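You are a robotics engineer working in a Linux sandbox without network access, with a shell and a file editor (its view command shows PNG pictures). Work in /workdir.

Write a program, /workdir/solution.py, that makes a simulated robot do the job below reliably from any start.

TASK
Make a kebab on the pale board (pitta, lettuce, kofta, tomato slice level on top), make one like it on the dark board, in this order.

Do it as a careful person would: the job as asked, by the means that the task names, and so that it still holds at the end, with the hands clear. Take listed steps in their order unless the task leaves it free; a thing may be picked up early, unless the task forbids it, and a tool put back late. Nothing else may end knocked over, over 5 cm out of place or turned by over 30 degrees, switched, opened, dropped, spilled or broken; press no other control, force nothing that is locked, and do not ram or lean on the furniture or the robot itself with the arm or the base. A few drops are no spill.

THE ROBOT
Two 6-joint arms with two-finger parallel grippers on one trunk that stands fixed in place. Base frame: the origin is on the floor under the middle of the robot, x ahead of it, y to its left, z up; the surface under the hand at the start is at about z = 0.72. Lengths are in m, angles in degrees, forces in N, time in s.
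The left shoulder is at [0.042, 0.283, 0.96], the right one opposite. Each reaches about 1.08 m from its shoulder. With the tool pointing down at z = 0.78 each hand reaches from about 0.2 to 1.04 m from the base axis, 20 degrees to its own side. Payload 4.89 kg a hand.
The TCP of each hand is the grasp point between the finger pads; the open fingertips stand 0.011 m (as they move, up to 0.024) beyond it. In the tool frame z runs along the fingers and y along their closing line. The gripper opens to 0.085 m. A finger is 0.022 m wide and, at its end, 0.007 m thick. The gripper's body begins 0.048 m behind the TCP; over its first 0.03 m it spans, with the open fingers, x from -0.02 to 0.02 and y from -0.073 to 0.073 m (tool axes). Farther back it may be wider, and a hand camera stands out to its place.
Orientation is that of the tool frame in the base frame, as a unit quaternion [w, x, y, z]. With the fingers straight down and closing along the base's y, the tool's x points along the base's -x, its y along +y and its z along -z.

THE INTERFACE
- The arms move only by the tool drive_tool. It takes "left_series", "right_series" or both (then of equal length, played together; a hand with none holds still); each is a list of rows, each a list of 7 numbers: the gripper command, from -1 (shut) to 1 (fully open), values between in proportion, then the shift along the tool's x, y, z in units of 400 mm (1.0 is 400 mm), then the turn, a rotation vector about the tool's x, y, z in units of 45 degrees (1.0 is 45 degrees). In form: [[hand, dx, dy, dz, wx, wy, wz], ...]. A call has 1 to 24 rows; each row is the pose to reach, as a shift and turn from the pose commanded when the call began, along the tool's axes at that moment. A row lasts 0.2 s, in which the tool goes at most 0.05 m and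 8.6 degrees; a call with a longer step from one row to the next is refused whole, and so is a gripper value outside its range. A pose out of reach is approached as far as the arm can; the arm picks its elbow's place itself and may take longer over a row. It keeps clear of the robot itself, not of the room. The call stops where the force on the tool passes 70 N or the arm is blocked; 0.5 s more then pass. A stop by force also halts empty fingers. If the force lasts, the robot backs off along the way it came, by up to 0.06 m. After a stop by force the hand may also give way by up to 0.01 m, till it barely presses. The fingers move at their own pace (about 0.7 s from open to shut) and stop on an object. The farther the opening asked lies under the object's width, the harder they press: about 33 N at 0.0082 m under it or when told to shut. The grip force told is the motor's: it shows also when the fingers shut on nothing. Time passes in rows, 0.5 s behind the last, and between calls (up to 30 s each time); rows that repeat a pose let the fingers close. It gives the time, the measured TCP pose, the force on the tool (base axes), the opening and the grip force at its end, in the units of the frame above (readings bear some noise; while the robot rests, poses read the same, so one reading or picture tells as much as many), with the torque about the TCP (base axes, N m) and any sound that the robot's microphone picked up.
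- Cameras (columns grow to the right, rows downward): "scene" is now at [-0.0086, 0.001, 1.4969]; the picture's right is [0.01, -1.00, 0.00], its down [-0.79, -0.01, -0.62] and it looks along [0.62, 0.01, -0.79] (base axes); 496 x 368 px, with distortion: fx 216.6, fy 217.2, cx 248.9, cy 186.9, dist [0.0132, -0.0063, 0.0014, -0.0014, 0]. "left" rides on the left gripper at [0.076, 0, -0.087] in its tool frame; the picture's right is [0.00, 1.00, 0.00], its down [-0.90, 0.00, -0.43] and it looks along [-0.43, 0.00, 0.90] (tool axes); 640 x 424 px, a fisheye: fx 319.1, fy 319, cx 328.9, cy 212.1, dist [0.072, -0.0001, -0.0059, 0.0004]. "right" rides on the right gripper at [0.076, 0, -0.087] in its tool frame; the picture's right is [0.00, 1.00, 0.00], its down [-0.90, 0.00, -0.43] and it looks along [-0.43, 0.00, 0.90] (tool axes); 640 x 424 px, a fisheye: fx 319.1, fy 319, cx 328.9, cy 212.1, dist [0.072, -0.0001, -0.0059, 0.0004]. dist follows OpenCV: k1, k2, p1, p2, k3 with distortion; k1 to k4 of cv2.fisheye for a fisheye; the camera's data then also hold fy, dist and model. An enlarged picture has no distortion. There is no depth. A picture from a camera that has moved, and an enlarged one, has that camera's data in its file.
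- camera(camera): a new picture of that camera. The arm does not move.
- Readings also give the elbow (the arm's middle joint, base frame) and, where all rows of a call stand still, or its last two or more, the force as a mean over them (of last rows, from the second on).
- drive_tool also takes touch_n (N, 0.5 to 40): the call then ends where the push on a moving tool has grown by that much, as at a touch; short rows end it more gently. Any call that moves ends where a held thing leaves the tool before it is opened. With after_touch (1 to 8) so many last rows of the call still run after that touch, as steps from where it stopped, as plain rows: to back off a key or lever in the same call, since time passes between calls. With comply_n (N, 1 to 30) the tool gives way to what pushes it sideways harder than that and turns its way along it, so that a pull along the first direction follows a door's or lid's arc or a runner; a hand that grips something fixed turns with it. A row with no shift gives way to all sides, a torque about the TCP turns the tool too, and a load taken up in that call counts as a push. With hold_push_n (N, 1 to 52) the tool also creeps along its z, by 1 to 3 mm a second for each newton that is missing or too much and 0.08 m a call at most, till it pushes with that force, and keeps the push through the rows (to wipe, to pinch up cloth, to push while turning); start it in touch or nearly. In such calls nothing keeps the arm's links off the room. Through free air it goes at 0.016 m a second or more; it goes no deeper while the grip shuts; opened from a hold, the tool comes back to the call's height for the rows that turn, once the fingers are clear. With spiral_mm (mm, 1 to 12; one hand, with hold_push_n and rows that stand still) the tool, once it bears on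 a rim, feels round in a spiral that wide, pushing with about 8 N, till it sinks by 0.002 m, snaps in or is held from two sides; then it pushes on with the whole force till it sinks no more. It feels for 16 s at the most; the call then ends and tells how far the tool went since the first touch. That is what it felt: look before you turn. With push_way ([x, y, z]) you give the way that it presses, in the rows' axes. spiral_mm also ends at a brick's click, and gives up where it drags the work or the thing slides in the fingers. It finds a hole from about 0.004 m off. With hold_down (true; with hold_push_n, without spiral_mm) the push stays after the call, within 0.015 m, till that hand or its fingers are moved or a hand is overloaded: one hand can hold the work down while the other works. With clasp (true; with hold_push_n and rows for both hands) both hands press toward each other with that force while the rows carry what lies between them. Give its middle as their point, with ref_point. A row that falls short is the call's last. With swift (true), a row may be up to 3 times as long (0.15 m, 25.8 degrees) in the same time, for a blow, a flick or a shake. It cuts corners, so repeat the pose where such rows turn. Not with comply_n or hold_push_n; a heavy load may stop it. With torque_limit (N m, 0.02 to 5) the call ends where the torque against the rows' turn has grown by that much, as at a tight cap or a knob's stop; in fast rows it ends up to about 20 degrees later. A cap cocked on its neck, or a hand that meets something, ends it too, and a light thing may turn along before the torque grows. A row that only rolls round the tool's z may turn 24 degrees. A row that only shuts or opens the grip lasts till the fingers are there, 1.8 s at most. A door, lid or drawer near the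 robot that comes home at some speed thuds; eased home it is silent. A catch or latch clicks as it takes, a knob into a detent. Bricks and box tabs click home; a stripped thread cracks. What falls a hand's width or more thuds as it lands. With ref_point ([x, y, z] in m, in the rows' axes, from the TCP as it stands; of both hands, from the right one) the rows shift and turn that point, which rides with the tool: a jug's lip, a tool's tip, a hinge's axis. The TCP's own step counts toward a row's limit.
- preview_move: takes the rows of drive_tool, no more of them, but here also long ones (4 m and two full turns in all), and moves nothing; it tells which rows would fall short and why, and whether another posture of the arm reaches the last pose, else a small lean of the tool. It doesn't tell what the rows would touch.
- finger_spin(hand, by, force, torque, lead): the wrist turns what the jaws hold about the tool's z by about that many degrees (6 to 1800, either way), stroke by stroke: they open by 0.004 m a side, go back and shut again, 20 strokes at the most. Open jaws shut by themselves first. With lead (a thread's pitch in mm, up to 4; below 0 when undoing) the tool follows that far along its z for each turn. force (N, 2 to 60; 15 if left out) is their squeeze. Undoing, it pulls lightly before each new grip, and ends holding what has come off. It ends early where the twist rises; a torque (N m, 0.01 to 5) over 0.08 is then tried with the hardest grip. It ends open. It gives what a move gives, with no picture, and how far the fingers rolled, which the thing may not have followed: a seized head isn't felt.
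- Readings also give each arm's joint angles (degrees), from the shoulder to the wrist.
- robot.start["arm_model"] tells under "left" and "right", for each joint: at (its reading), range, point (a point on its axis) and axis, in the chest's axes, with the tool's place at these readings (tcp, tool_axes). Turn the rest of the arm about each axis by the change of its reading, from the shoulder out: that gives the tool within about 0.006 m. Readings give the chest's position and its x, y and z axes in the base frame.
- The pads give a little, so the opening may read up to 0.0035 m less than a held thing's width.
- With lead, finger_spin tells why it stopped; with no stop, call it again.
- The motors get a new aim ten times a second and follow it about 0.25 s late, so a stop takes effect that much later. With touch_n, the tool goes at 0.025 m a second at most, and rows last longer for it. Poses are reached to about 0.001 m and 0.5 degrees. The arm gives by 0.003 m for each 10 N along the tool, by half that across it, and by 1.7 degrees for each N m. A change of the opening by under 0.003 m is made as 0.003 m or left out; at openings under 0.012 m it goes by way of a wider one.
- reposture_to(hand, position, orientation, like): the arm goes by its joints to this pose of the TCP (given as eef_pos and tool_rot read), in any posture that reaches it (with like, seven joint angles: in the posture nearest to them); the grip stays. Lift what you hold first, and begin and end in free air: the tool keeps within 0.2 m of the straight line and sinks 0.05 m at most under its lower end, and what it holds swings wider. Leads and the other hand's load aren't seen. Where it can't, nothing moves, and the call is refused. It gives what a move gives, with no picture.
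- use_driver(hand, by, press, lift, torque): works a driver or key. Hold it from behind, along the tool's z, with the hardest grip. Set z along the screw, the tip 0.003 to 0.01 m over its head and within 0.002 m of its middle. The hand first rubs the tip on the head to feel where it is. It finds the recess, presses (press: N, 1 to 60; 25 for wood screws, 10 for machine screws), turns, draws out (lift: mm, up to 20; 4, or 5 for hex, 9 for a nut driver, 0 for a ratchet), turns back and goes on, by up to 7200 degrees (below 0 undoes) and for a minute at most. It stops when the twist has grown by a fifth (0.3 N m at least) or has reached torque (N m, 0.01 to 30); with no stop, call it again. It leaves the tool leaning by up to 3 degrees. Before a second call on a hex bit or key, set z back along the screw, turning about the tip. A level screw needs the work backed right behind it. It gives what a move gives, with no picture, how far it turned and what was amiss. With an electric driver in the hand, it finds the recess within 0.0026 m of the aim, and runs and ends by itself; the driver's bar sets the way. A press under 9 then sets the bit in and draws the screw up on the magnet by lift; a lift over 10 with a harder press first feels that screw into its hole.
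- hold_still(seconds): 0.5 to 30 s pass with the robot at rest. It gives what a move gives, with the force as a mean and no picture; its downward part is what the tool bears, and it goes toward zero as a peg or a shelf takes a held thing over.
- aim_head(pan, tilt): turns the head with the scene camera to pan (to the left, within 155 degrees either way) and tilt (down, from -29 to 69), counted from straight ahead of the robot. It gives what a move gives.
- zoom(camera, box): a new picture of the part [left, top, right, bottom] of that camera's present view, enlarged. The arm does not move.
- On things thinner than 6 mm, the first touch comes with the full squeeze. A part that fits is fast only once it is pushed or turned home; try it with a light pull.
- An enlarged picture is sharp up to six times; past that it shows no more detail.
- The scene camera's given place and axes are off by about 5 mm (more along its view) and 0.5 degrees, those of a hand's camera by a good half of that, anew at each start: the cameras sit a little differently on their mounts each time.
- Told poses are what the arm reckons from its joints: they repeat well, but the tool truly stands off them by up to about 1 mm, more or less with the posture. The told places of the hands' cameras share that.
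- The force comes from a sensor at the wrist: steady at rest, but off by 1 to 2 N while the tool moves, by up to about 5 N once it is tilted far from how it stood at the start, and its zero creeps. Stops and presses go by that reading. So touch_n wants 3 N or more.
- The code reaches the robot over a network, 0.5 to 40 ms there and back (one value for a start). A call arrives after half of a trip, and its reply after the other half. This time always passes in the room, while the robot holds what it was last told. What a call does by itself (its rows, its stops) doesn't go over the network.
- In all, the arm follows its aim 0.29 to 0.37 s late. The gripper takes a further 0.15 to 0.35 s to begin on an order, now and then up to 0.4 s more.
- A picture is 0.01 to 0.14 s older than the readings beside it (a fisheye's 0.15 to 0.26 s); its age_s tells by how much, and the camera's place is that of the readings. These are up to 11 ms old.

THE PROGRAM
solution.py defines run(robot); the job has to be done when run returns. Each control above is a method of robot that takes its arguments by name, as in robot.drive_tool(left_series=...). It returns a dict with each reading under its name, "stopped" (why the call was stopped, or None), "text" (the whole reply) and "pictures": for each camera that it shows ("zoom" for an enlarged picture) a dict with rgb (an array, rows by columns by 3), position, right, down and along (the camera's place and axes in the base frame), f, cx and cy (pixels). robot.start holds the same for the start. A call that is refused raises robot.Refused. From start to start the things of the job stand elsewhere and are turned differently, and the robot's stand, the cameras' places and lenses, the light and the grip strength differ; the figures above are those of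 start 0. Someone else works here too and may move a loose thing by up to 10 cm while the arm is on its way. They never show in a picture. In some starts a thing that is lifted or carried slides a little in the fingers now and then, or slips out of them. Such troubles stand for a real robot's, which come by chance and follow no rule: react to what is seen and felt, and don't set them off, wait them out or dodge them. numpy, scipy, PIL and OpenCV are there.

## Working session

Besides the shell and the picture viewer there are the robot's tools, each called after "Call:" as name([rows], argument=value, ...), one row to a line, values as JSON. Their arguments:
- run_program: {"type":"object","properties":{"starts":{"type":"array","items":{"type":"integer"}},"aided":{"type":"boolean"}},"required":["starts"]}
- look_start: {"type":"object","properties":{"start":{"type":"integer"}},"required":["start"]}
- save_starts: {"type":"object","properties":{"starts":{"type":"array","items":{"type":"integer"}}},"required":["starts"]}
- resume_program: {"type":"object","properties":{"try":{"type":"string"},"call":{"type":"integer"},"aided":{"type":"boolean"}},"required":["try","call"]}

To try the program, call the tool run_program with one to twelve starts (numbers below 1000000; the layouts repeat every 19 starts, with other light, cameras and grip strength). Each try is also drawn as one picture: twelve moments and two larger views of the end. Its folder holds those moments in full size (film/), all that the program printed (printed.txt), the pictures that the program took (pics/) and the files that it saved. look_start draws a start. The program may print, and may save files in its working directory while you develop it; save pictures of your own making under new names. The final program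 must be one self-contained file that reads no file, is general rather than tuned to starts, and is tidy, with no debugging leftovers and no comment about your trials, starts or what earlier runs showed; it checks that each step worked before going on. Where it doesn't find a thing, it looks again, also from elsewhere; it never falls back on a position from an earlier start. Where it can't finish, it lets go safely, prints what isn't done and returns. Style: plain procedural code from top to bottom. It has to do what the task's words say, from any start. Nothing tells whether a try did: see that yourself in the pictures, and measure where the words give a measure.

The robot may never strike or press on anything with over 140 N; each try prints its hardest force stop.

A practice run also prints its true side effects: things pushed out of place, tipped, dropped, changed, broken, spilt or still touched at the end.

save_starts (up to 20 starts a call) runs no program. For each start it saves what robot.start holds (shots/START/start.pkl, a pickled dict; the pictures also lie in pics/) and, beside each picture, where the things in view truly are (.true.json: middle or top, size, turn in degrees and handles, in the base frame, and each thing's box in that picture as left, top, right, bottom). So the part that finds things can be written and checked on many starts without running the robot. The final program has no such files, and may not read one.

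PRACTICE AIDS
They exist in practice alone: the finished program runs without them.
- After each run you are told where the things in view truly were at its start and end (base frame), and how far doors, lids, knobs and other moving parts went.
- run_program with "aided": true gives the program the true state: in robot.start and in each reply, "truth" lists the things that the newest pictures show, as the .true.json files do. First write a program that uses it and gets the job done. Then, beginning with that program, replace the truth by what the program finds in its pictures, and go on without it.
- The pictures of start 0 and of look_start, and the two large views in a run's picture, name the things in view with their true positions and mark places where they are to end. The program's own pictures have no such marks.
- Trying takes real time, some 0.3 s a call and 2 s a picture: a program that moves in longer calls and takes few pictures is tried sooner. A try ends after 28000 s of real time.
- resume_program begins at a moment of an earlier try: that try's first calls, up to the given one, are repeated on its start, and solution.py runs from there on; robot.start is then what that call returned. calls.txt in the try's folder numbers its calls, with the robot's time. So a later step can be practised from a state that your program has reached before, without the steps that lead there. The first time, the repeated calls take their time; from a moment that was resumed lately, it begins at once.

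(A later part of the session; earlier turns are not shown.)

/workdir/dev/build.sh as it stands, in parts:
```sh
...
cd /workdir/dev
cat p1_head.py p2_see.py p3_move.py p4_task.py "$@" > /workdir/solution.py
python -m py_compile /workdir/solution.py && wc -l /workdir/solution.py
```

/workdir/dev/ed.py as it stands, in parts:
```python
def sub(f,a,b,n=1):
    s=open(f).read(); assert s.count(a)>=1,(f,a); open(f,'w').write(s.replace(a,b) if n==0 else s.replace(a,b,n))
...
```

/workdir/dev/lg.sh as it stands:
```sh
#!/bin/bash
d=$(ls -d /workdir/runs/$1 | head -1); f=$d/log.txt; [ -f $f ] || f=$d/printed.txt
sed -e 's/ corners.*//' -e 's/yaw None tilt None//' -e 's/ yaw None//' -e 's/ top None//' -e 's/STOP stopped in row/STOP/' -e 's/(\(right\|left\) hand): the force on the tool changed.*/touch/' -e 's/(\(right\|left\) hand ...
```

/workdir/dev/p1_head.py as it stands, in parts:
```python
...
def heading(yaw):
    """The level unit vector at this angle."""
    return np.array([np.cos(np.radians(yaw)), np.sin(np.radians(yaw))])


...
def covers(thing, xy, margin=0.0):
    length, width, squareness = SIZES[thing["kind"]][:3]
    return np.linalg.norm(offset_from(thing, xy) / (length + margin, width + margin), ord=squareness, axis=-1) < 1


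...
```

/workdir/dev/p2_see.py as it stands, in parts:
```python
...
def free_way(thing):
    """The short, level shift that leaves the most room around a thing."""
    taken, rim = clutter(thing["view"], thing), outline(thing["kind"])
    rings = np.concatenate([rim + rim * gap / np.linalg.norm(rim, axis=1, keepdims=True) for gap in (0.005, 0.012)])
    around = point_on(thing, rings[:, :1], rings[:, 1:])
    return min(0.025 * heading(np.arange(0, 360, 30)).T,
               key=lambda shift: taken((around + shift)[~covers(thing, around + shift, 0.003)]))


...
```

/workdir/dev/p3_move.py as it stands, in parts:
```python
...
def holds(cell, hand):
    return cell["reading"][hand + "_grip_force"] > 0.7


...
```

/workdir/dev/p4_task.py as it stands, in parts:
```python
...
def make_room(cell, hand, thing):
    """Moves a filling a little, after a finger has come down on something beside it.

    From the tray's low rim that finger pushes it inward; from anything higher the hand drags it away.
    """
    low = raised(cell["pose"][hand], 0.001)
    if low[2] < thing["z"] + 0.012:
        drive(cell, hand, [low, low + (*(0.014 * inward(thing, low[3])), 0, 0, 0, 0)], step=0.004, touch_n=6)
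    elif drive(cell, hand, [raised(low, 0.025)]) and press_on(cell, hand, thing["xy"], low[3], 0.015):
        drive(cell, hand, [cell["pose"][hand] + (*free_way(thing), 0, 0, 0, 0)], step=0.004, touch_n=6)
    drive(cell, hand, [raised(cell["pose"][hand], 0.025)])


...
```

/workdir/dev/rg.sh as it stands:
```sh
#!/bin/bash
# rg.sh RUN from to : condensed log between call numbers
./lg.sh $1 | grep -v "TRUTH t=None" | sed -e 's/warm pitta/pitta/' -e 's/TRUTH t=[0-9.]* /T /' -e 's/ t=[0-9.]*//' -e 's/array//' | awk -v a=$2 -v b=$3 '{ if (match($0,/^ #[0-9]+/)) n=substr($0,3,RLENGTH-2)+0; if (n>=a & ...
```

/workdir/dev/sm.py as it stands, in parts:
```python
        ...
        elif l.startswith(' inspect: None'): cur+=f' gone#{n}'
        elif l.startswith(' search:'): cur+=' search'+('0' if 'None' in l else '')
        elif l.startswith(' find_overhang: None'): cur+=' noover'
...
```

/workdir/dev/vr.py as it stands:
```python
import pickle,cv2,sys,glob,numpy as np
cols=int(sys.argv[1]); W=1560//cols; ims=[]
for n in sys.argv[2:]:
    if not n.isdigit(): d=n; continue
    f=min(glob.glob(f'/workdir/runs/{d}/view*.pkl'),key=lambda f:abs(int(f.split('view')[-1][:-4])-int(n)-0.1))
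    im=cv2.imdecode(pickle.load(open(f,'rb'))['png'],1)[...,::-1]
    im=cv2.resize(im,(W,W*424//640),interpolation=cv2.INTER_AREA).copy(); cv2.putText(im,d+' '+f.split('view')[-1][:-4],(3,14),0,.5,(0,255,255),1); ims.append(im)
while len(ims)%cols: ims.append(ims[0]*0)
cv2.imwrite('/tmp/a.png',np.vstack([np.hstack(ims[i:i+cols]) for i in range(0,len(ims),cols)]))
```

```bash
cd /workdir/dev; sed -i 's/_grip_force"\] > 0.7/_grip_force"] > 0.55/' p3_move.py; ./rg.sh 065_start40 206 262 200 | grep -v "measure\|plan_dr\|preview" | cut -c1-110 | awk 'NR<30 || /T pitta|LOST|spot/' | head -50; ls ../runs/065_start40/view2[0-5]*
```

```text
 #208 l x3 p [0.708, -0.037, 0.7878] w 0.0804 gf 0.1 
 #209 l x20 p [0.7083, -0.0373, 0.7521] w 0.0804 gf 0.1 STOP 14 touch
 #210 l x10 p [0.708, -0.0364, 0.7645] w 0.0192 gf 0.8 {touch_n: 12} 
 T pitta [0.675, -0.015, 0.743] top 0.756
 #211 l x1 p [0.708, -0.0362, 0.7643] w 0.0064 gf 1.8 
 #212 l x1 p [0.708, -0.0364, 0.7643] w 0.0204 gf 0.0 
 #213 l x1 p [0.708, -0.0361, 0.7642] w 0.0064 gf 2.1 
 #214 l x1 p [0.708, -0.0362, 0.7645] w 0.02 gf 0.0 
 #215 l x1 p [0.7082, -0.0361, 0.7647] w 0.0041 gf 4.7 
 gather_pitta: True
 #216 l x13 p [0.6276, 0.004, 0.9793] w 0.0041 gf 4.3 
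 T pitta [0.608, 0.01, 0.921] top 0.973
 #218 l x9 p [0.6603, -0.0239, 0.979] w 0.0041 gf 5.0 
 T pitta [0.656, -0.003, 0.92] top 0.973
 follow_stack: True dark board [0.697 0.02 ] yaw 91 z 0.7200 fit 0.68 | err [ 0. -14.] tz 0.729 yaw -88.0
 #220 l x2 p [0.6977, 0.022, 0.9786] w 0.0041 gf 5.0 
 T pitta [0.694, 0.042, 0.92] top 0.972
 follow_stack: True dark board [0.698 0.036] yaw 91 z 0.7200 fit 0.68 | err [1. 2.] tz 0.729 yaw -88.0
 #223 l x4 p [0.6976, 0.1134, 0.9774] w 0.0041 gf 4.4 
 T pitta [0.694, 0.133, 0.918] top 0.971
 #224 l x16 p [0.6989, -0.0282, 0.7681] w 0.0041 gf 4.4 
 T pitta [0.701, 0.007, 0.746] top 0.761
 #225 l x5 p [0.699, -0.0281, 0.7569] w 0.0804 gf 0.1 
 #226 l x6 p [0.6988, -0.0282, 0.8069] w 0.0804 gf 0.1 
 #227 l x1 p [0.6987, -0.028, 0.8064] w 0.0 gf 17.8 
 #228 l x1 p [0.6988, -0.028, 0.8065] w 0.0799 gf 0.1 
 #229 l x1 p [0.6988, -0.028, 0.8065] w 0.0799 gf 0.1 
 #230 l x1 p [0.6988, -0.0279, 0.8065] w 0.0 gf 17.9 
 #231 l x1 p [0.6988, -0.028, 0.8065] w 0.0804 gf 0.1 
 spot: HEAP [0.7025 0.0138] area 0.0080
 spot: HEAP [0.7039 0.0088] area 0.0087
 #254 l x13 p [0.6994, 0.0245, 0.8363] w 0.0084 gf 0.0 STOP 4 LOST
 T pitta [0.696, 0.024, 0.767] top 0.817
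 T pitta [0.697, 0.036, 0.744] top 0.756
 spot: HEAP [0.6992 0.0386] area 0.0078
 T pitta [0.693, 0.036, 0.744] top 0.761
 T pitta [0.646, 0.104, 0.938] top 0.977
../runs/065_start40/view206.pkl
../runs/065_start40/view219.pkl
../runs/065_start40/view221.pkl
../runs/065_start40/view242.pkl
../runs/065_start40/view245.pkl
../runs/065_start40/view248.pkl
../runs/065_start40/view256.pkl
```

```bash
cd /workdir/dev; ./rg.sh 065_start52 112 160 200 | grep "STOP\|T \|free_way\|touch_n" | cut -c1-110 | head -30;  ./rg.sh 065_start52 345 372 200 | grep -v "^ #" | cut -c1-110 | head -30; python vr.py 4 065_start52 111 122 133 144 348 352 361 394
```

```text
 #115 r x11 p [0.421, 0.195, 0.7486] w 0.0851 gf 0.4 STOP 5 touch
 #118 r x20 p [0.4208, 0.2032, 0.7484] w 0.0143 gf 0.1 STOP 19 touch
 free_way: [-0.0217 0.0125]
 T leaf [0.412, 0.209, 0.729] yaw -95.0 tilt 9
 #126 r x11 p [0.4173, 0.2245, 0.7488] w 0.0851 gf 0.0 STOP 6 touch
 #129 r x20 p [0.4162, 0.2048, 0.7485] w 0.0157 gf 0.0 STOP 19 touch
 free_way: [-0.0217 0.0125]
 T leaf [0.406, 0.212, 0.729] yaw -97.0 tilt 9
 #137 r x11 p [0.4081, 0.1998, 0.7481] w 0.0851 gf 0.1 STOP 6 touch
 #140 r x20 p [0.4097, 0.2082, 0.7485] w 0.015 gf 0.1 STOP 19 touch
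 free_way: [0. 0.025]
 #148 r x11 p [0.4058, 0.1896, 0.7484] w 0.0847 gf 0.2 STOP 5 touch
 #151 r x20 p [0.4097, 0.2114, 0.7483] w 0.0147 gf 0.0 STOP 19 touch
 free_way: [-0.0217 0.0125]
 T leaf [0.4, 0.216, 0.729] yaw -98.0 tilt 9
 #159 r x11 p [0.4008, 0.2035, 0.7308] w 0.0851 gf 0.2 STOP 11 touch
 T tomato slice [0.833, 0.003, 0.743] top 0.748
 add_layer: True
 spot: None
 spot: None
 inspect: None
 spot: kofta [ 0.327 -0.147] yaw 9 z 0.7240 fit 0.65 | err [ 3. -11.] tz 0.744
 search: kofta [ 0.327 -0.147] yaw 9 z 0.7240 fit 0.65 | err [ 3. -11.] tz 0.744
 spot: kofta [ 0.331 -0.134] yaw 14 z 0.7240 fit 0.50 | err [7. 2.] tz 0.744
 choose_grip: {cost: 1.047, along: -0.02, turn: 0, width: 0.042, across: 0.0, opening: 0.058}
 spot: kofta [ 0.325 -0.137] yaw 11 z 0.7240 fit 0.45 | err [ 1. -1.] tz 0.744
 T pitta [0.449, -0.086, 0.741] top 0.745
 free_way: [-0. -0.025]
 T leaf [0.344, -0.14, 0.744] yaw -166.0 tilt 18
 T lamb kofta [0.321, -0.157, 0.744] top 0.765
 pick_filling: None
 spot: kofta [ 0.334 -0.156] yaw 7 z 0.7240 fit 0.54 | err [14. -1.] tz 0.744
 choose_grip: {cost: 0.935, along: 0, turn: 0, width: 0.042, across: 0.0, opening: 0.058}
 spot: kofta [ 0.352 -0.152] yaw 10 z 0.7240 fit 0.50 | err [32. 3.] tz 0.744
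 pick_filling: None
```

View /tmp/a.png

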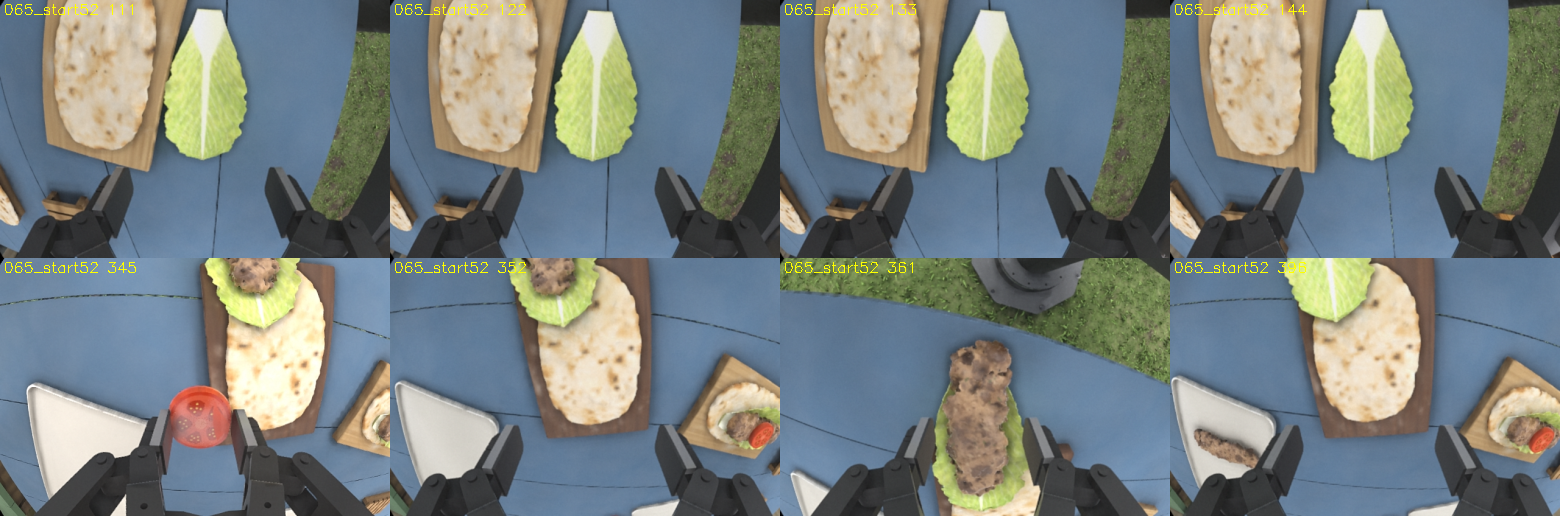

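```bash
cd /workdir/dev; python - <<'EOF'
from ed import *
sub('p2_see.py','''    """The short, level shift that leaves the most room around a thing."""''','''    """The level unit vector along which a short shift leaves the most room around a thing."""''')
sub('p2_see.py','''    return min(0.025 * heading(np.arange(0, 360, 30)).T,
               key=lambda shift: taken((around + shift)[~covers(thing, around + shift, 0.003)]))''','''    return min(heading(np.arange(0, 360, 30)).T,
               key=lambda way: taken((around + 0.025 * way)[~covers(thing, around + 0.025 * way, 0.003)]))''')
sub('p4_task.py','(*free_way(thing), 0, 0, 0, 0)','(*(0.038 * free_way(thing)), 0, 0, 0, 0)')
EOF
mkdir -p v7; cp p[1-4]*.py v7/; ./build.sh hooks.py; awk 'length>120{print FILENAME": "FNR}' p[1-4]*.py
```

```text
1189 /workdir/solution.py
```

Call:
run_program(starts=[57,58,59,60,61,62,63,64,65,66,67,68], aided=true)

```text
start 57: the program ran to its end; ended at 342 s after 212 calls; force stops 0; side effects: none; picture: runs/066_start57/film.png
truly, at the start (base frame, m): warm pitta middle [0.524, 0.403, 0.751]; warm pitta middle [0.839, 0.341, 0.751]; cos lettuce leaf middle [0.555, -0.323, 0.732], turned -89.0 degrees; cos lettuce leaf middle [0.653, -0.321, 0.732], turned -89.0 degrees; lamb kofta middle [0.401, -0.33, 0.734]; lamb kofta middle [0.473, -0.331, 0.733]; tomato slice middle [0.738, -0.039, 0.729]; tomato slice middle [0.709, -0.109, 0.729]; pale board middle [0.622, 0.167, 0.729], turned -87.0 degrees; dark board middle [0.485, -0.055, 0.729], turned 168.0 degrees; white fillings tray middle [0.531, -0.325, 0.726], turned -89.0 degrees; white tomato dish middle [0.724, -0.074, 0.724], turned -112.0 degrees; slatted trivet middle [0.524, 0.403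, 0.734], turned -83.0 degrees
truly, at the end (base frame, m): warm pitta middle [0.619, 0.168, 0.742]; warm pitta middle [0.482, -0.054, 0.741]; cos lettuce leaf middle [0.488, -0.059, 0.749], turned 173.0 degrees; cos lettuce leaf middle [0.617, 0.161, 0.75], turned -86.0 degrees; lamb kofta middle [0.487, -0.06, 0.756]; lamb kofta middle [0.615, 0.158, 0.756]; tomato slice middle [0.486, -0.059, 0.769]; tomato slice middle [0.611, 0.159, 0.769]; pale board middle [0.622, 0.167, 0.729], turned -87.0 degrees; dark board middle [0.485, -0.055, 0.729], turned 168.0 degrees; slatted trivet middle [0.524, 0.403, 0.734], turned -83.0 degrees; white fillings tray middle [0.531, -0.325, 0.726], turned -89.0 degrees
Both kebabs are made.

start 58: the program ran to its end; ended at 368 s after 224 calls; force stops 0; side effects: none; picture: runs/066_start58/film.png
truly, at the start (base frame, m): warm pitta middle [0.484, 0.404, 0.751]; warm pitta middle [0.777, 0.371, 0.751]; cos lettuce leaf middle [0.535, -0.346, 0.732], turned -105.0 degrees; cos lettuce leaf middle [0.631, -0.371, 0.732], turned -105.0 degrees; lamb kofta middle [0.386, -0.31, 0.734]; lamb kofta middle [0.455, -0.33, 0.733]; tomato slice middle [0.723, 0.197, 0.729]; tomato slice middle [0.736, 0.122, 0.729]; pale board middle [0.435, 0.21, 0.729], turned -25.0 degrees; dark board middle [0.461, -0.011, 0.729], turned 178.0 degrees; white fillings tray middle [0.513, -0.341, 0.726], turned -105.0 degrees; slatted trivet middle [0.777, 0.372, 0.734], turned -80.0 degrees; white tomato dish middle [0.729, 0.159, 0.724], turned -80.0 degrees; slatted trivet middle [0.484, 0.403, 0.734], turned -55.0 degrees
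truly, at the end (base frame, m): warm pitta middle [0.434, 0.211, 0.741]; warm pitta middle [0.457, -0.016, 0.741]; cos lettuce leaf middle [0.436, 0.209, 0.75], turned 157.0 degrees; cos lettuce leaf middle [0.458, -0.014, 0.749], turned 180.0 degrees; lamb kofta middle [0.455, -0.013, 0.755]; lamb kofta middle [0.437, 0.207, 0.755]; tomato slice middle [0.454, -0.014, 0.769]; tomato slice middle [0.434, 0.21, 0.769]; pale board middle [0.435, 0.21, 0.729], turned -25.0 degrees; dark board middle [0.461, -0.011, 0.729], turned 178.0 degrees; slatted trivet middle [0.484, 0.403, 0.734], turned -55.0 degrees; white fillings tray middle [0.513, -0.341, 0.726], turned -105.0 degrees
Both kebabs are made.

start 59: the program ran to its end; ended at 352 s after 229 calls; force stops 0; side effects: none; picture: runs/066_start59/film.png
truly, at the start (base frame, m): warm pitta middle [0.536, 0.471, 0.751]; warm pitta middle [0.807, 0.341, 0.751]; cos lettuce leaf middle [0.621, -0.28, 0.732], turned -89.0 degrees; cos lettuce leaf middle [0.72, -0.278, 0.732], turned -89.0 degrees; lamb kofta middle [0.468, -0.286, 0.734]; lamb kofta middle [0.539, -0.287, 0.733]; tomato slice middle [0.878, 0.063, 0.729]; tomato slice middle [0.841, -0.003, 0.729]; pale board middle [0.487, 0.238, 0.729], turned 93.0 degrees; dark board middle [0.678, -0.035, 0.729], turned -88.0 degrees; white fillings tray middle [0.598, -0.282, 0.726], turned -89.0 degrees; slatted trivet middle [0.808, 0.341, 0.734], turned -123.0 degrees; slatted trivet middle [0.536, 0.47, 0.734], turned -70.0 degrees
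truly, at the end (base frame, m): warm pitta middle [0.675, -0.038, 0.741]; warm pitta middle [0.484, 0.236, 0.741]; cos lettuce leaf middle [0.483, 0.231, 0.749], turned -90.0 degrees; cos lettuce leaf middle [0.676, -0.036, 0.749], turned -92.0 degrees; lamb kofta middle [0.675, -0.039, 0.756]; lamb kofta middle [0.484, 0.227, 0.756]; tomato slice middle [0.675, -0.041, 0.769]; tomato slice middle [0.484, 0.226, 0.769]; pale board middle [0.487, 0.238, 0.729], turned 93.0 degrees; dark board middle [0.678, -0.035, 0.729], turned -88.0 degrees; slatted trivet middle [0.536, 0.47, 0.734], turned -70.0 degrees; white fillings tray middle [0.598, -0.282, 0.726], turned -89.0 degrees
Both kebabs are made.

start 60: the program ran to its end; ended at 407 s after 258 calls; force stops 0; side effects: pitta trivet tipped; picture: runs/066_start60/film.png
truly, at the start (base frame, m): warm pitta middle [0.55, 0.214, 0.745]; warm pitta middle [0.746, 0.192, 0.751]; cos lettuce leaf middle [0.63, -0.489, 0.732], turned -78.0 degrees; cos lettuce leaf middle [0.727, -0.468, 0.732], turned -78.0 degrees; lamb kofta middle [0.481, -0.524, 0.734]; lamb kofta middle [0.551, -0.511, 0.733]; tomato slice middle [0.771, -0.183, 0.729]; tomato slice middle [0.746, -0.255, 0.729]; pale board middle [0.498, 0.034, 0.729], turned -98.0 degrees; dark board middle [0.536, -0.249, 0.729], turned 5.0 degrees; white fillings tray middle [0.608, -0.495, 0.726], turned -78.0 degrees; slatted trivet middle [0.585, 0.25, 0.734], turned -90.0 degrees; slatted trivet middle [0.746, 0.193, 0.734], turned -120.0 degrees; white tomato dish middle [0.759, -0.219, 0.724], turned -109.0 degrees
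truly, at the end (base frame, m): warm pitta middle [0.531, -0.239, 0.741]; warm pitta middle [0.498, 0.033, 0.741]; cos lettuce leaf middle [0.492, 0.029, 0.75], turned -100.0 degrees; cos lettuce leaf middle [0.53, -0.243, 0.75], turned 9.0 degrees; lamb kofta middle [0.534, -0.244, 0.756]; lamb kofta middle [0.491, 0.024, 0.756]; tomato slice middle [0.49, 0.029, 0.769]; tomato slice middle [0.532, -0.244, 0.77]; pale board middle [0.498, 0.034, 0.729], turned -98.0 degrees; dark board middle [0.536, -0.249, 0.729], turned 5.0 degrees; white fillings tray middle [0.608, -0.495, 0.726], turned -78.0 degrees
Both kebabs are made.

start 61: the program ran to its end; ended at 701 s after 572 calls; force stops 0; side effects: none; picture: runs/066_start61/film.png
truly, at the start (base frame, m): warm pitta middle [0.583, 0.417, 0.751]; warm pitta middle [0.894, 0.389, 0.751]; cos lettuce leaf middle [0.871, -0.24, 0.732], turned -106.0 degrees; cos lettuce leaf middle [0.965, -0.268, 0.732], turned -106.0 degrees; lamb kofta middle [0.722, -0.201, 0.734]; lamb kofta middle [0.79, -0.223, 0.733]; tomato slice middle [0.863, 0.1, 0.729]; tomato slice middle [0.863, 0.024, 0.729]; pale board middle [0.616, 0.194, 0.729], turned 171.0 degrees; dark board middle [0.478, -0.022, 0.729], turned 8.0 degrees; slatted trivet middle [0.582, 0.416, 0.734], turned -121.0 degrees; white fillings tray middle [0.848, -0.236, 0.726], turned -106.0 degrees; slatted trivet middle [0.894, 0.389, 0.734], turned -123.0 degrees; white tomato dish middle [0.863, 0.062, 0.724], turned -90.0 degrees
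truly, at the end (base frame, m): warm pitta middle [0.669, 0.129, 0.739]; warm pitta middle [0.623, 0.175, 0.744]; cos lettuce leaf middle [0.614, 0.175, 0.753], turned 154.0 degrees; cos lettuce leaf middle [0.967, -0.268, 0.732], turned -106.0 degrees; lamb kofta middle [0.722, -0.201, 0.734]; lamb kofta middle [0.611, 0.176, 0.759]; tomato slice middle [0.863, 0.1, 0.729]; tomato slice middle [0.613, 0.174, 0.772]; pale board middle [0.616, 0.194, 0.729], turned 171.0 degrees; dark board middle [0.478, -0.022, 0.729], turned 8.0 degrees; slatted trivet middle [0.582, 0.416, 0.734], turned -121.0 degrees
Not done: the kebab on the dark board lacks its pitta and all that comes after it.

start 62: the program ran to its end; ended at 365 s after 220 calls; force stops 0; side effects: none; picture: runs/066_start62/film.png
truly, at the start (base frame, m): warm pitta middle [0.676, 0.364, 0.751]; warm pitta middle [0.861, 0.327, 0.751]; cos lettuce leaf middle [0.702, -0.382, 0.732], turned -89.0 degrees; cos lettuce leaf middle [0.801, -0.381, 0.732], turned -89.0 degrees; lamb kofta middle [0.549, -0.386, 0.734]; lamb kofta middle [0.62, -0.388, 0.733]; tomato slice middle [0.913, 0.127, 0.729]; tomato slice middle [0.872, 0.062, 0.729]; pale board middle [0.635, 0.163, 0.729], turned 2.0 degrees; dark board middle [0.605, -0.088, 0.729], turned -40.0 degrees; slatted trivet middle [0.676, 0.364, 0.734], turned -97.0 degrees; white fillings tray middle [0.679, -0.384, 0.726], turned -89.0 degrees; slatted trivet middle [0.861, 0.327, 0.734], turned -66.0 degrees; white tomato dish middle [0.893, 0.094, 0.724], turned -122.0 degrees
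truly, at the end (base frame, m): warm pitta middle [0.632, 0.167, 0.741]; warm pitta middle [0.603, -0.096, 0.741]; cos lettuce leaf middle [0.624, 0.167, 0.75], turned 179.0 degrees; cos lettuce leaf middle [0.602, -0.093, 0.749], turned -45.0 degrees; lamb kofta middle [0.602, -0.094, 0.756]; lamb kofta middle [0.629, 0.167, 0.755]; tomato slice middle [0.602, -0.094, 0.769]; tomato slice middle [0.621, 0.169, 0.769]; pale board middle [0.635, 0.163, 0.729], turned 2.0 degrees; dark board middle [0.605, -0.088, 0.729], turned -40.0 degrees; slatted trivet middle [0.676, 0.364, 0.734], turned -97.0 degrees; white fillings tray middle [0.679, -0.384, 0.726], turned -89.0 degrees
Both kebabs are made.

start 63: the program ran to its end; ended at 361 s after 218 calls; force stops 0; side effects: none; picture: runs/066_start63/film.png
truly, at the start (base frame, m): warm pitta middle [0.507, 0.411, 0.751]; warm pitta middle [0.786, 0.324, 0.751]; cos lettuce leaf middle [0.648, -0.342, 0.732], turned -102.0 degrees; cos lettuce leaf middle [0.745, -0.363, 0.732], turned -102.0 degrees; lamb kofta middle [0.498, -0.312, 0.734]; lamb kofta middle [0.567, -0.33, 0.733]; tomato slice middle [0.776, 0.097, 0.729]; tomato slice middle [0.768, 0.022, 0.729]; pale board middle [0.548, 0.179, 0.729], turned -107.0 degrees; dark board middle [0.589, -0.074, 0.729], turned -97.0 degrees; white fillings tray middle [0.625, -0.339, 0.726], turned -102.0 degrees; slatted trivet middle [0.507, 0.41, 0.734], turned -91.0 degrees; slatted trivet middle [0.786, 0.324, 0.734], turned -66.0 degrees; white tomato dish middle [0.772, 0.059, 0.724], turned -96.0 degrees
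truly, at the end (base frame, m): warm pitta middle [0.549, 0.181, 0.741]; warm pitta middle [0.587, -0.071, 0.741]; cos lettuce leaf middle [0.583, -0.073, 0.75], turned -98.0 degrees; cos lettuce leaf middle [0.548, 0.182, 0.749], turned -109.0 degrees; lamb kofta middle [0.581, -0.072, 0.756]; lamb kofta middle [0.548, 0.179, 0.756]; tomato slice middle [0.579, -0.071, 0.769]; tomato slice middle [0.547, 0.18, 0.769]; pale board middle [0.548, 0.179, 0.729], turned -107.0 degrees; dark board middle [0.589, -0.074, 0.729], turned -97.0 degrees; slatted trivet middle [0.507, 0.41, 0.734], turned -91.0 degrees; white fillings tray middle [0.625, -0.339, 0.726], turned -102.0 degrees
Both kebabs are made.

start 64: the program ran to its end; ended at 376 s after 220 calls; force stops 0; side effects: none; picture: runs/066_start64/film.png
truly, at the start (base frame, m): warm pitta middle [0.573, 0.475, 0.751]; warm pitta middle [0.762, 0.42, 0.751]; cos lettuce leaf middle [0.714, -0.296, 0.732], turned -92.0 degrees; cos lettuce leaf middle [0.813, -0.299, 0.732], turned -92.0 degrees; lamb kofta middle [0.56, -0.294, 0.734]; lamb kofta middle [0.632, -0.299, 0.733]; tomato slice middle [0.779, 0.096, 0.729]; tomato slice middle [0.792, 0.021, 0.729]; pale board middle [0.475, 0.214, 0.729], turned -125.0 degrees; dark board middle [0.517, -0.028, 0.729], turned 169.0 degrees; white fillings tray middle [0.691, -0.297, 0.726], turned -92.0 degrees; slatted trivet middle [0.573, 0.474, 0.734], turned -90.0 degrees; slatted trivet middle [0.762, 0.421, 0.734], turned -61.0 degrees
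truly, at the end (base frame, m): warm pitta middle [0.472, 0.213, 0.741]; warm pitta middle [0.518, -0.035, 0.741]; cos lettuce leaf middle [0.523, -0.032, 0.749], turned 170.0 degrees; cos lettuce leaf middle [0.477, 0.216, 0.749], turned -123.0 degrees; lamb kofta middle [0.522, -0.034, 0.756]; lamb kofta middle [0.475, 0.214, 0.756]; tomato slice middle [0.473, 0.214, 0.769]; tomato slice middle [0.52, -0.032, 0.769]; pale board middle [0.475, 0.214, 0.729], turned -125.0 degrees; dark board middle [0.517, -0.028, 0.729], turned 169.0 degrees; slatted trivet middle [0.573, 0.474, 0.734], turned -90.0 degrees; slatted trivet middle [0.762, 0.421, 0.734], turned -61.0 degrees
Both kebabs are made.

start 65: the program ran to its end; ended at 342 s after 213 calls; force stops 0; side effects: none; picture: runs/066_start65/film.png
truly, at the start (base frame, m): warm pitta middle [0.474, 0.328, 0.751]; warm pitta middle [0.748, 0.235, 0.751]; cos lettuce leaf middle [0.556, -0.409, 0.732], turned -85.0 degrees; cos lettuce leaf middle [0.654, -0.4, 0.732], turned -85.0 degrees; lamb kofta middle [0.403, -0.424, 0.734]; lamb kofta middle [0.475, -0.421, 0.733]; tomato slice middle [0.767, 0.066, 0.729]; tomato slice middle [0.732, -0.001, 0.729]; pale board middle [0.568, 0.085, 0.729], turned -95.0 degrees; dark board middle [0.452, -0.161, 0.729], turned 98.0 degrees; white fillings tray middle [0.533, -0.412, 0.726], turned -85.0 degrees; slatted trivet middle [0.473, 0.327, 0.734], turned -114.0 degrees; slatted trivet middle [0.748, 0.236, 0.734], turned -73.0 degrees; white tomato dish middle [0.749, 0.033, 0.724], turned -117.0 degrees
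truly, at the end (base frame, m): warm pitta middle [0.45, -0.161, 0.742]; warm pitta middle [0.569, 0.075, 0.741]; cos lettuce leaf middle [0.453, -0.175, 0.75], turned -86.0 degrees; cos lettuce leaf middle [0.559, 0.07, 0.749], turned -102.0 degrees; lamb kofta middle [0.452, -0.178, 0.756]; lamb kofta middle [0.557, 0.065, 0.755]; tomato slice middle [0.451, -0.176, 0.769]; tomato slice middle [0.559, 0.07, 0.769]; pale board middle [0.568, 0.085, 0.729], turned -95.0 degrees; dark board middle [0.452, -0.161, 0.729], turned 98.0 degrees; white fillings tray middle [0.533, -0.412, 0.726], turned -85.0 degrees; slatted trivet middle [0.474, 0.327, 0.734], turned -114.0 degrees
Both kebabs are made.

start 66: the program ran to its end; ended at 325 s after 217 calls; force stops 0; side effects: none; picture: runs/066_start66/film.png
truly, at the start (base frame, m): warm pitta middle [0.446, 0.241, 0.751]; warm pitta middle [0.7, 0.195, 0.751]; cos lettuce leaf middle [0.558, -0.493, 0.732], turned -73.0 degrees; cos lettuce leaf middle [0.653, -0.464, 0.732], turned -73.0 degrees; lamb kofta middle [0.412, -0.541, 0.734]; lamb kofta middle [0.481, -0.522, 0.733]; tomato slice middle [0.75, -0.041, 0.729]; tomato slice middle [0.744, -0.116, 0.729]; pale board middle [0.387, -0.019, 0.729], turned 98.0 degrees; dark board middle [0.566, -0.202, 0.729], turned -86.0 degrees; slatted trivet middle [0.7, 0.196, 0.734], turned -74.0 degrees; white tomato dish middle [0.747, -0.078, 0.724], turned -94.0 degrees; white fillings tray middle [0.537, -0.501, 0.726], turned -73.0 degrees; slatted trivet middle [0.446, 0.24, 0.734], turned -85.0 degrees
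truly, at the end (base frame, m): warm pitta middle [0.381, -0.019, 0.741]; warm pitta middle [0.565, -0.197, 0.741]; cos lettuce leaf middle [0.564, -0.203, 0.75], turned -88.0 degrees; cos lettuce leaf middle [0.383, -0.027, 0.75], turned -83.0 degrees; lamb kofta middle [0.564, -0.205, 0.756]; lamb kofta middle [0.384, -0.03, 0.756]; tomato slice middle [0.563, -0.202, 0.769]; tomato slice middle [0.383, -0.024, 0.769]; pale board middle [0.387, -0.018, 0.729], turned 98.0 degrees; dark board middle [0.566, -0.202, 0.729], turned -86.0 degrees; white fillings tray middle [0.537, -0.501, 0.726], turned -73.0 degrees; slatted trivet middle [0.446, 0.24, 0.734], turned -85.0 degrees
Both kebabs are made.

start 67: the program ran to its end; ended at 342 s after 222 calls; force stops 0; side effects: none; picture: runs/066_start67/film.png
truly, at the start (base frame, m): warm pitta middle [0.615, 0.415, 0.751]; warm pitta middle [0.794, 0.447, 0.751]; cos lettuce leaf middle [0.768, -0.316, 0.732], turned -87.0 degrees; cos lettuce leaf middle [0.867, -0.311, 0.732], turned -87.0 degrees; lamb kofta middle [0.615, -0.327, 0.734]; lamb kofta middle [0.686, -0.326, 0.733]; tomato slice middle [0.837, -0.002, 0.729]; tomato slice middle [0.873, -0.069, 0.729]; pale board middle [0.596, 0.194, 0.729], turned 122.0 degrees; dark board middle [0.592, -0.071, 0.729], turned 163.0 degrees; white fillings tray middle [0.745, -0.319, 0.726], turned -87.0 degrees; slatted trivet middle [0.794, 0.447, 0.734], turned -78.0 degrees
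truly, at the end (base frame, m): warm pitta middle [0.596, 0.189, 0.741]; warm pitta middle [0.591, -0.078, 0.741]; cos lettuce leaf middle [0.596, 0.192, 0.75], turned -52.0 degrees; cos lettuce leaf middle [0.596, -0.078, 0.749], turned -18.0 degrees; lamb kofta middle [0.599, -0.08, 0.756]; lamb kofta middle [0.602, 0.189, 0.756]; tomato slice middle [0.603, 0.188, 0.769]; tomato slice middle [0.597, -0.078, 0.769]; pale board middle [0.596, 0.194, 0.729], turned 122.0 degrees; dark board middle [0.592, -0.071, 0.729], turned 163.0 degrees; slatted trivet middle [0.614, 0.415, 0.734], turned -116.0 degrees
Both kebabs are made.

start 68: the program ran to its end; ended at 342 s after 223 calls; force stops 0; side effects: none; picture: runs/066_start68/film.png
truly, at the start (base frame, m): warm pitta middle [0.551, 0.322, 0.751]; warm pitta middle [0.789, 0.342, 0.751]; cos lettuce leaf middle [0.555, -0.316, 0.732], turned -93.0 degrees; cos lettuce leaf middle [0.653, -0.322, 0.732], turned -93.0 degrees; lamb kofta middle [0.401, -0.311, 0.734]; lamb kofta middle [0.473, -0.318, 0.733]; tomato slice middle [0.721, 0.11, 0.729]; tomato slice middle [0.696, 0.038, 0.729]; pale board middle [0.322, 0.132, 0.729], turned -6.0 degrees; dark board middle [0.387, -0.064, 0.729], turned 6.0 degrees; white fillings tray middle [0.532, -0.317, 0.726], turned -93.0 degrees; slatted trivet middle [0.551, 0.322, 0.734], turned -91.0 degrees; white tomato dish middle [0.708, 0.074, 0.724], turned -109.0 degrees; slatted trivet middle [0.789, 0.343, 0.734], turned -71.0 degrees
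truly, at the end (base frame, m): warm pitta middle [0.327, 0.132, 0.741]; warm pitta middle [0.387, -0.065, 0.741]; cos lettuce leaf middle [0.324, 0.131, 0.75], turned 172.0 degrees; cos lettuce leaf middle [0.383, -0.065, 0.749], turned -177.0 degrees; lamb kofta middle [0.384, -0.064, 0.756]; lamb kofta middle [0.327, 0.128, 0.755]; tomato slice middle [0.386, -0.068, 0.769]; tomato slice middle [0.327, 0.131, 0.769]; pale board middle [0.322, 0.132, 0.729], turned -6.0 degrees; dark board middle [0.387, -0.064, 0.729], turned 6.0 degrees; slatted trivet middle [0.551, 0.322, 0.734], turned -91.0 degrees; white fillings tray middle [0.532, -0.317, 0.726], turned -93.0 degrees
Both kebabs are made.
```

```bash
cd /workdir/dev; python sm.py '066_*' | cut -c1-400
```

```text
066_start57 22.4N | miss#62 9.1N | 5.3N | 3.8N | 22.5N | 4.8N | 4.9N | 3.7N |  |  | t=341.7
066_start58 3.6N | 4.1N | 4.6N | 3.8N | 3.9N | miss#169 6.4N | 5.5N | 3.1N |  |  | t=367.7
066_start59 3.8N | 5.5N | 5.3N | 4.3N | gone#110 search0 34.5N | miss#174 3.7N | 6.1N | 4.1N |  |  | t=351.9
066_start60 3.8N | 5.9N | 5.3N | 5.9N | 27.6N LOST#113 liftfail#113 29.5N(gather) LOST#125 liftfail#125 25.7N(gather) CLING#165 unsure#192 | miss#205 6.1N | 5.2N | 4.3N |  |  | t=406.7
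066_start61 27.2N CLING#53 unsure#88 heap#91 3.2N(gather) unsure#124 heap#127 11.2N(gather) CLING#161 CLING#188 CLING#215 gone#247 search heap#252 24.1N(gather) LOST#263 liftfail#263 heap#266 nogrip#277 miss#277 heap#278 nogrip#289 miss#289 gone#296 search0 3.8N(gather) CLING#469 unsure#496 | 4.6N | 4.7N | 4.6N | search0 | Not done: the kebab on the dark board lacks its pitta and al t=700.8
066_start62 6.1N | 4.7N | 4.1N | 3.9N | 6.2N | miss#165 3.8N | 4.7N | 3.8N |  |  | t=364.8
066_start63 9.2N | miss#64 4.2N | 4.6N | 3.7N | 9.2N | 5.0N | 5.0N | 4.2N |  |  | t=361.0
066_start64 3.6N | miss#64 3.0N | 3.7N | 3.0N | 3.7N | 3.5N | 4.5N | 3.7N |  |  | t=376.4
066_start65 3.2N | miss#59 7.4N | 4.7N | 4.4N | 8.5N | 6.2N | 5.0N | 4.5N |  |  | t=341.7
066_start66 17.5N | miss#60 4.5N | 4.6N | 3.8N | 18.3N LOST#120 liftfail#120 17.1N | 5.8N | 4.8N | 3.7N |  |  | t=325.0
066_start67 3.0N | LOST#60 6.1N | 6.0N | 5.3N | 27.9N | miss#159 23.4N LOST#168 carryfail#168 3.0N | 5.8N | 4.0N |  |  | t=342.1
066_start68 32.0N | 5.1N | 5.1N | 5.2N | 3.7N | miss#160 miss#168 3.5N | 5.8N | 4.3N |  |  | t=342.2
```

```bash
cd /workdir/dev; sed -i "s/('0' if 'None' in l else '')/('0' if l.endswith('search: None') else '')/" sm.py; head -4 ../runs/042_start22/log.txt | cut -c1-110; ./rg.sh 066_start60 0 20 200 | grep -v "measure\|plan_dr\|preview\|leaf\|kofta\|tomato\|lettuce" | cut -c1-130 | head -36; ./rg.sh 066_start60 98 135 200 | grep -v "measure\|plan_dr\|preview" | cut -c1-130 | head -50
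```

```text
      TRUTH t=0.0 warm pitta [0.55, 0.214, 0.745] yaw None tilt None top 0.758
      TRUTH t=0.0 warm pitta [0.746, 0.192, 0.751] yaw None tilt None top 0.755 corners [[0.748, 0.271, 0.751]
      TRUTH t=0.0 cos lettuce leaf [0.63, -0.489, 0.732] yaw -78.0 tilt 0 top None
      TRUTH t=0.0 cos lettuce leaf [0.727, -0.468, 0.732] yaw -78.0 tilt 2 top None
 T pitta [0.55, 0.214, 0.745] top 0.758
 T pitta [0.746, 0.192, 0.751] top 0.755
 T pale board [0.498, 0.034, 0.729] yaw -98.0 tilt 0
 T dark board [0.536, -0.249, 0.729] yaw 5.0 tilt 0
 T white fillings tray [0.608, -0.495, 0.726] yaw -78.0 tilt 0
 T slatted trivet [0.585, 0.25, 0.734] yaw -90.0 tilt 0
 T slatted trivet [0.746, 0.193, 0.734] yaw -120.0 tilt 0
 mount_error: [0.0004 0.0027 0.0008]
 mount_error: [0.0006 0.0012 0.0029]
 #1 l x13 p [0.4491, 0.5593, 1.0107] w 0.0851 gf 0.0 
 #2 r x4 p [0.4498, -0.5604, 1.0112] w 0.0851 gf 0.0 
 survey: 
 pitta [0.752 0.195] yaw 59 z 0.7480 fit 0.65 | err [6. 3.] tz 0.751
 pitta [0.547 0.214] yaw 74 z 0.7480 fit 0.59 | err [-3. 0.] tz 0.745
 pale board [0.501 0.034] yaw 82 z 0.7200 fit 0.69 | err [3. 0.] tz 0.729 yaw -98.0
 dark board [ 0.539 -0.248] yaw 5 z 0.7200 fit 0.77 | err [3. 1.] tz 0.729 yaw 5.0
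 #5 l x12 p [0.7775, 0.1801, 0.8986] w 0.0851 gf 0.0 
 spot: pitta [0.7457 0.1915] yaw 61 z 0.7480 fit 0.70 | err [-0.3 -0.5] tz 0.751
 #7 l x3 p [0.828, 0.2769, 0.8309] w 0.0851 gf 0.0 
 find_overhang: {rim: ([0.7876, 0.2671]), z: (0.751), azimuth: (241.0), slant: 0, radius: (0.0865), depth: 0.018, turn: (90.0), le
 #10 l x9 p [0.7954, 0.2814, 0.8055] w 0.0465 gf 0.1 
 #11 l x15 p [0.7834, 0.2594, 0.7653] w 0.0465 gf 0.0 
 #12 l x1 p [0.7867, 0.265, 0.7678] w 0.0284 gf 0.0 
 #13 l x1 p [0.7886, 0.2687, 0.7635] w 0.0145 gf 0.0 
 #14 l x1 p [0.7885, 0.2687, 0.7635] w 0.0036 gf 1.5 
 #15 l x1 p [0.7886, 0.2687, 0.7635] w 0.0139 gf 0.0 
 #16 l x1 p [0.7885, 0.2687, 0.7637] w 0.0026 gf 3.8 
 #17 l x13 p [0.7354, 0.1727, 0.978] w 0.002 gf 2.7 
 T pitta [0.735, 0.175, 0.853] top 0.971
 #19 l x8 p [0.5011, 0.0338, 0.9782] w 0.002 gf 2.8 
 T pitta [0.502, 0.035, 0.851] top 0.972
 follow_stack: True pale board [0.499 0.032] yaw 82 z 0.7200 fit 0.69 | err [ 1. -2.] tz 0.729 yaw -98.0
 #99 r x15 p [0.4495, -0.5591, 1.0111] w 0.0848 gf 0.1 
 #100 l x9 p [0.5754, 0.206, 0.8992] w 0.0851 gf 0.0 
 spot: pitta [0.5518 0.2156] yaw 82 z 0.7480 fit 0.76 | err [1.8 1.6] tz 0.744
 #102 l x4 p [0.5976, 0.3243, 0.8314] w 0.0851 gf 0.0 
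 find_overhang: {rim: ([0.5658, 0.3151]), z: (0.745), azimuth: (262.0), slant: 0, radius: (0.1005), depth: 0.018, turn: (90.0), le
 #108 l x9 p [0.5687, 0.331, 0.8] w 0.0465 gf 0.1 
 #109 l x15 p [0.5645, 0.3064, 0.7598] w 0.0465 gf 0.4 
 T pitta [0.551, 0.204, 0.744] top 0.758
 T slatted trivet [0.585, 0.238, 0.734] yaw -87.0 tilt 0
 #110 l x1 p [0.566, 0.3123, 0.7619] w 0.0284 gf 1.1 
 #111 l x1 p [0.5667, 0.3168, 0.7644] w 0.0145 gf 0.5 
 #112 l x1 p [0.5667, 0.3169, 0.7643] w 0.0089 gf 27.6 
 T pitta [0.55, 0.2, 0.747] top 0.762
 T slatted trivet [0.585, 0.235, 0.739] yaw -87.0 tilt 4
 #113 l x13 p [0.552, 0.222, 0.912] w 0.0053 gf 0.0 STOP 10 LOST
 T pitta [0.551, 0.201, 0.727] top 0.747
 T slatted trivet [0.632, 0.154, 0.759] yaw 73.0 tilt 150
 lift_pitta: False
 #114 l x4 p [0.5807, 0.2094, 0.8983] w 0.0851 gf 0.0 
 T slatted trivet [0.632, 0.159, 0.743] yaw 73.0 tilt 169
 spot: pitta [0.5526 0.2016] yaw 72 z 0.7200 fit 0.61 | err [0.6 0.6] tz 0.725
 choose_gather: [0.5265 0.1212] az 72
 #117 l x12 p [0.5342, 0.1457, 0.7879] w 0.0805 gf 0.0 
 #118 l x20 p [0.5346, 0.1458, 0.7537] w 0.0805 gf 0.2 STOP 13 touch
 #119 l x10 p [0.5345, 0.1459, 0.7654] w 0.0158 gf 0.1 {touch_n: 12} 
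 #120 l x1 p [0.5345, 0.1459, 0.7655] w 0.0063 gf 0.4 
 #121 l x1 p [0.5345, 0.1459, 0.7655] w 0.0205 gf 0.1 
 #122 l x1 p [0.5345, 0.146, 0.7656] w 0.0 gf 0.8 
 #123 l x1 p [0.5345, 0.146, 0.7656] w 0.0201 gf 0.0 
 #124 l x1 p [0.5345, 0.146, 0.7657] w 0.0 gf 29.5 
 gather_pitta: True
 #125 l x13 p [0.5361, 0.1517, 0.8092] w 0.004 gf 0.1 STOP 3 LOST
 lift_pitta: False
 #126 l x13 p [0.5647, 0.143, 0.8714] w 0.0851 gf 0.0 
 spot: pitta [0.5527 0.2026] yaw 70 z 0.7200 fit 0.55 | err [1.7 1.6] tz 0.725
 #128 l x2 p [0.5809, 0.1927, 0.8716] w 0.0851 gf 0.0 
 spot: pitta [0.5522 0.2036] yaw 70 z 0.7200 fit 0.57 | err [1.2 2.6] tz 0.725
 choose_gather: [0.5811 0.283 ] az 250
 #131 l x13 p [0.5725, 0.2594, 0.7882] w 0.0805 gf 0.1 
 #132 l x20 p [0.5722, 0.2595, 0.7338] w 0.0805 gf 0.8 STOP 20 touch
 #133 l x10 p [0.5727, 0.2596, 0.7462] w 0.0182 gf 0.5 {touch_n: 12} 
 #134 l x1 p [0.5724, 0.2597, 0.7464] w 0.0063 gf 1.8 
 #135 l x1 p [0.5724, 0.2597, 0.7461] w 0.0205 gf 0.0 
```

```bash
cd /workdir/dev; for r in 042_start22 035_start22 066_start60; do grep "find_overhang" ../runs/$r/log.txt | sed -e 's/array//g' -e 's/np.float64//g' | cut -c1-200; done; ls ../runs/*_start3 ../runs/*_start41 -d; python vr.py 2 066_start60 101 103
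```

```text
 find_overhang: {'rim': ([0.7808, 0.2706]), 'z': (0.745), 'azimuth': (247.0), 'slant': 8, 'radius': (0.08800000000000005), 'depth': 0.018, 'turn': (90.0), 'lean': (-60.0), 'opening': 0.003}
 find_overhang: {'rim': ([0.5413, 0.2972]), 'z': (0.738), 'azimuth': (277.0), 'slant': 16, 'radius': (0.08400000000000005), 'depth': 0.018, 'turn': (90.0), 'lean': (-60.0), 'opening': 0.003}
 find_overhang: {'rim': ([0.5661, 0.3137]), 'z': (0.746), 'azimuth': (261.0), 'slant': 0, 'radius': (0.10000000000000006), 'depth': 0.018, 'turn': (90.0), 'lean': (-60.0), 'opening': 0.003}
 find_overhang: {'rim': ([0.5365, 0.2807]), 'z': (0.745), 'azimuth': (280.0), 'slant': 16, 'radius': (0.08100000000000004), 'depth': 0.018, 'turn': (90.0), 'lean': (-60.0), 'opening': 0.003}
 find_overhang: {'rim': ([0.7898, 0.2668]), 'z': (0.751), 'azimuth': (239.0), 'slant': 0, 'radius': (0.08700000000000005), 'lean': (-60.0)}
 find_overhang: {'rim': ([0.5283, 0.2922]), 'z': (0.748), 'azimuth': (287.0), 'slant': 24, 'radius': (0.07700000000000004), 'lean': (-60.0)}
 find_overhang: {'rim': ([0.7876, 0.2671]), 'z': (0.751), 'azimuth': (241.0), 'slant': 0, 'radius': (0.08650000000000005), 'depth': 0.018, 'turn': (90.0), 'lean': (-60.0), 'opening': 0.003}
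 find_overhang: {'rim': ([0.5658, 0.3151]), 'z': (0.745), 'azimuth': (262.0), 'slant': 0, 'radius': (0.10050000000000006), 'depth': 0.018, 'turn': (90.0), 'lean': (-60.0), 'opening': 0.003}
../runs/014_start3
../runs/015_start3
../runs/016_start3
../runs/034_start3ls: cannot access '../runs/*_start41': No such file or directory
```

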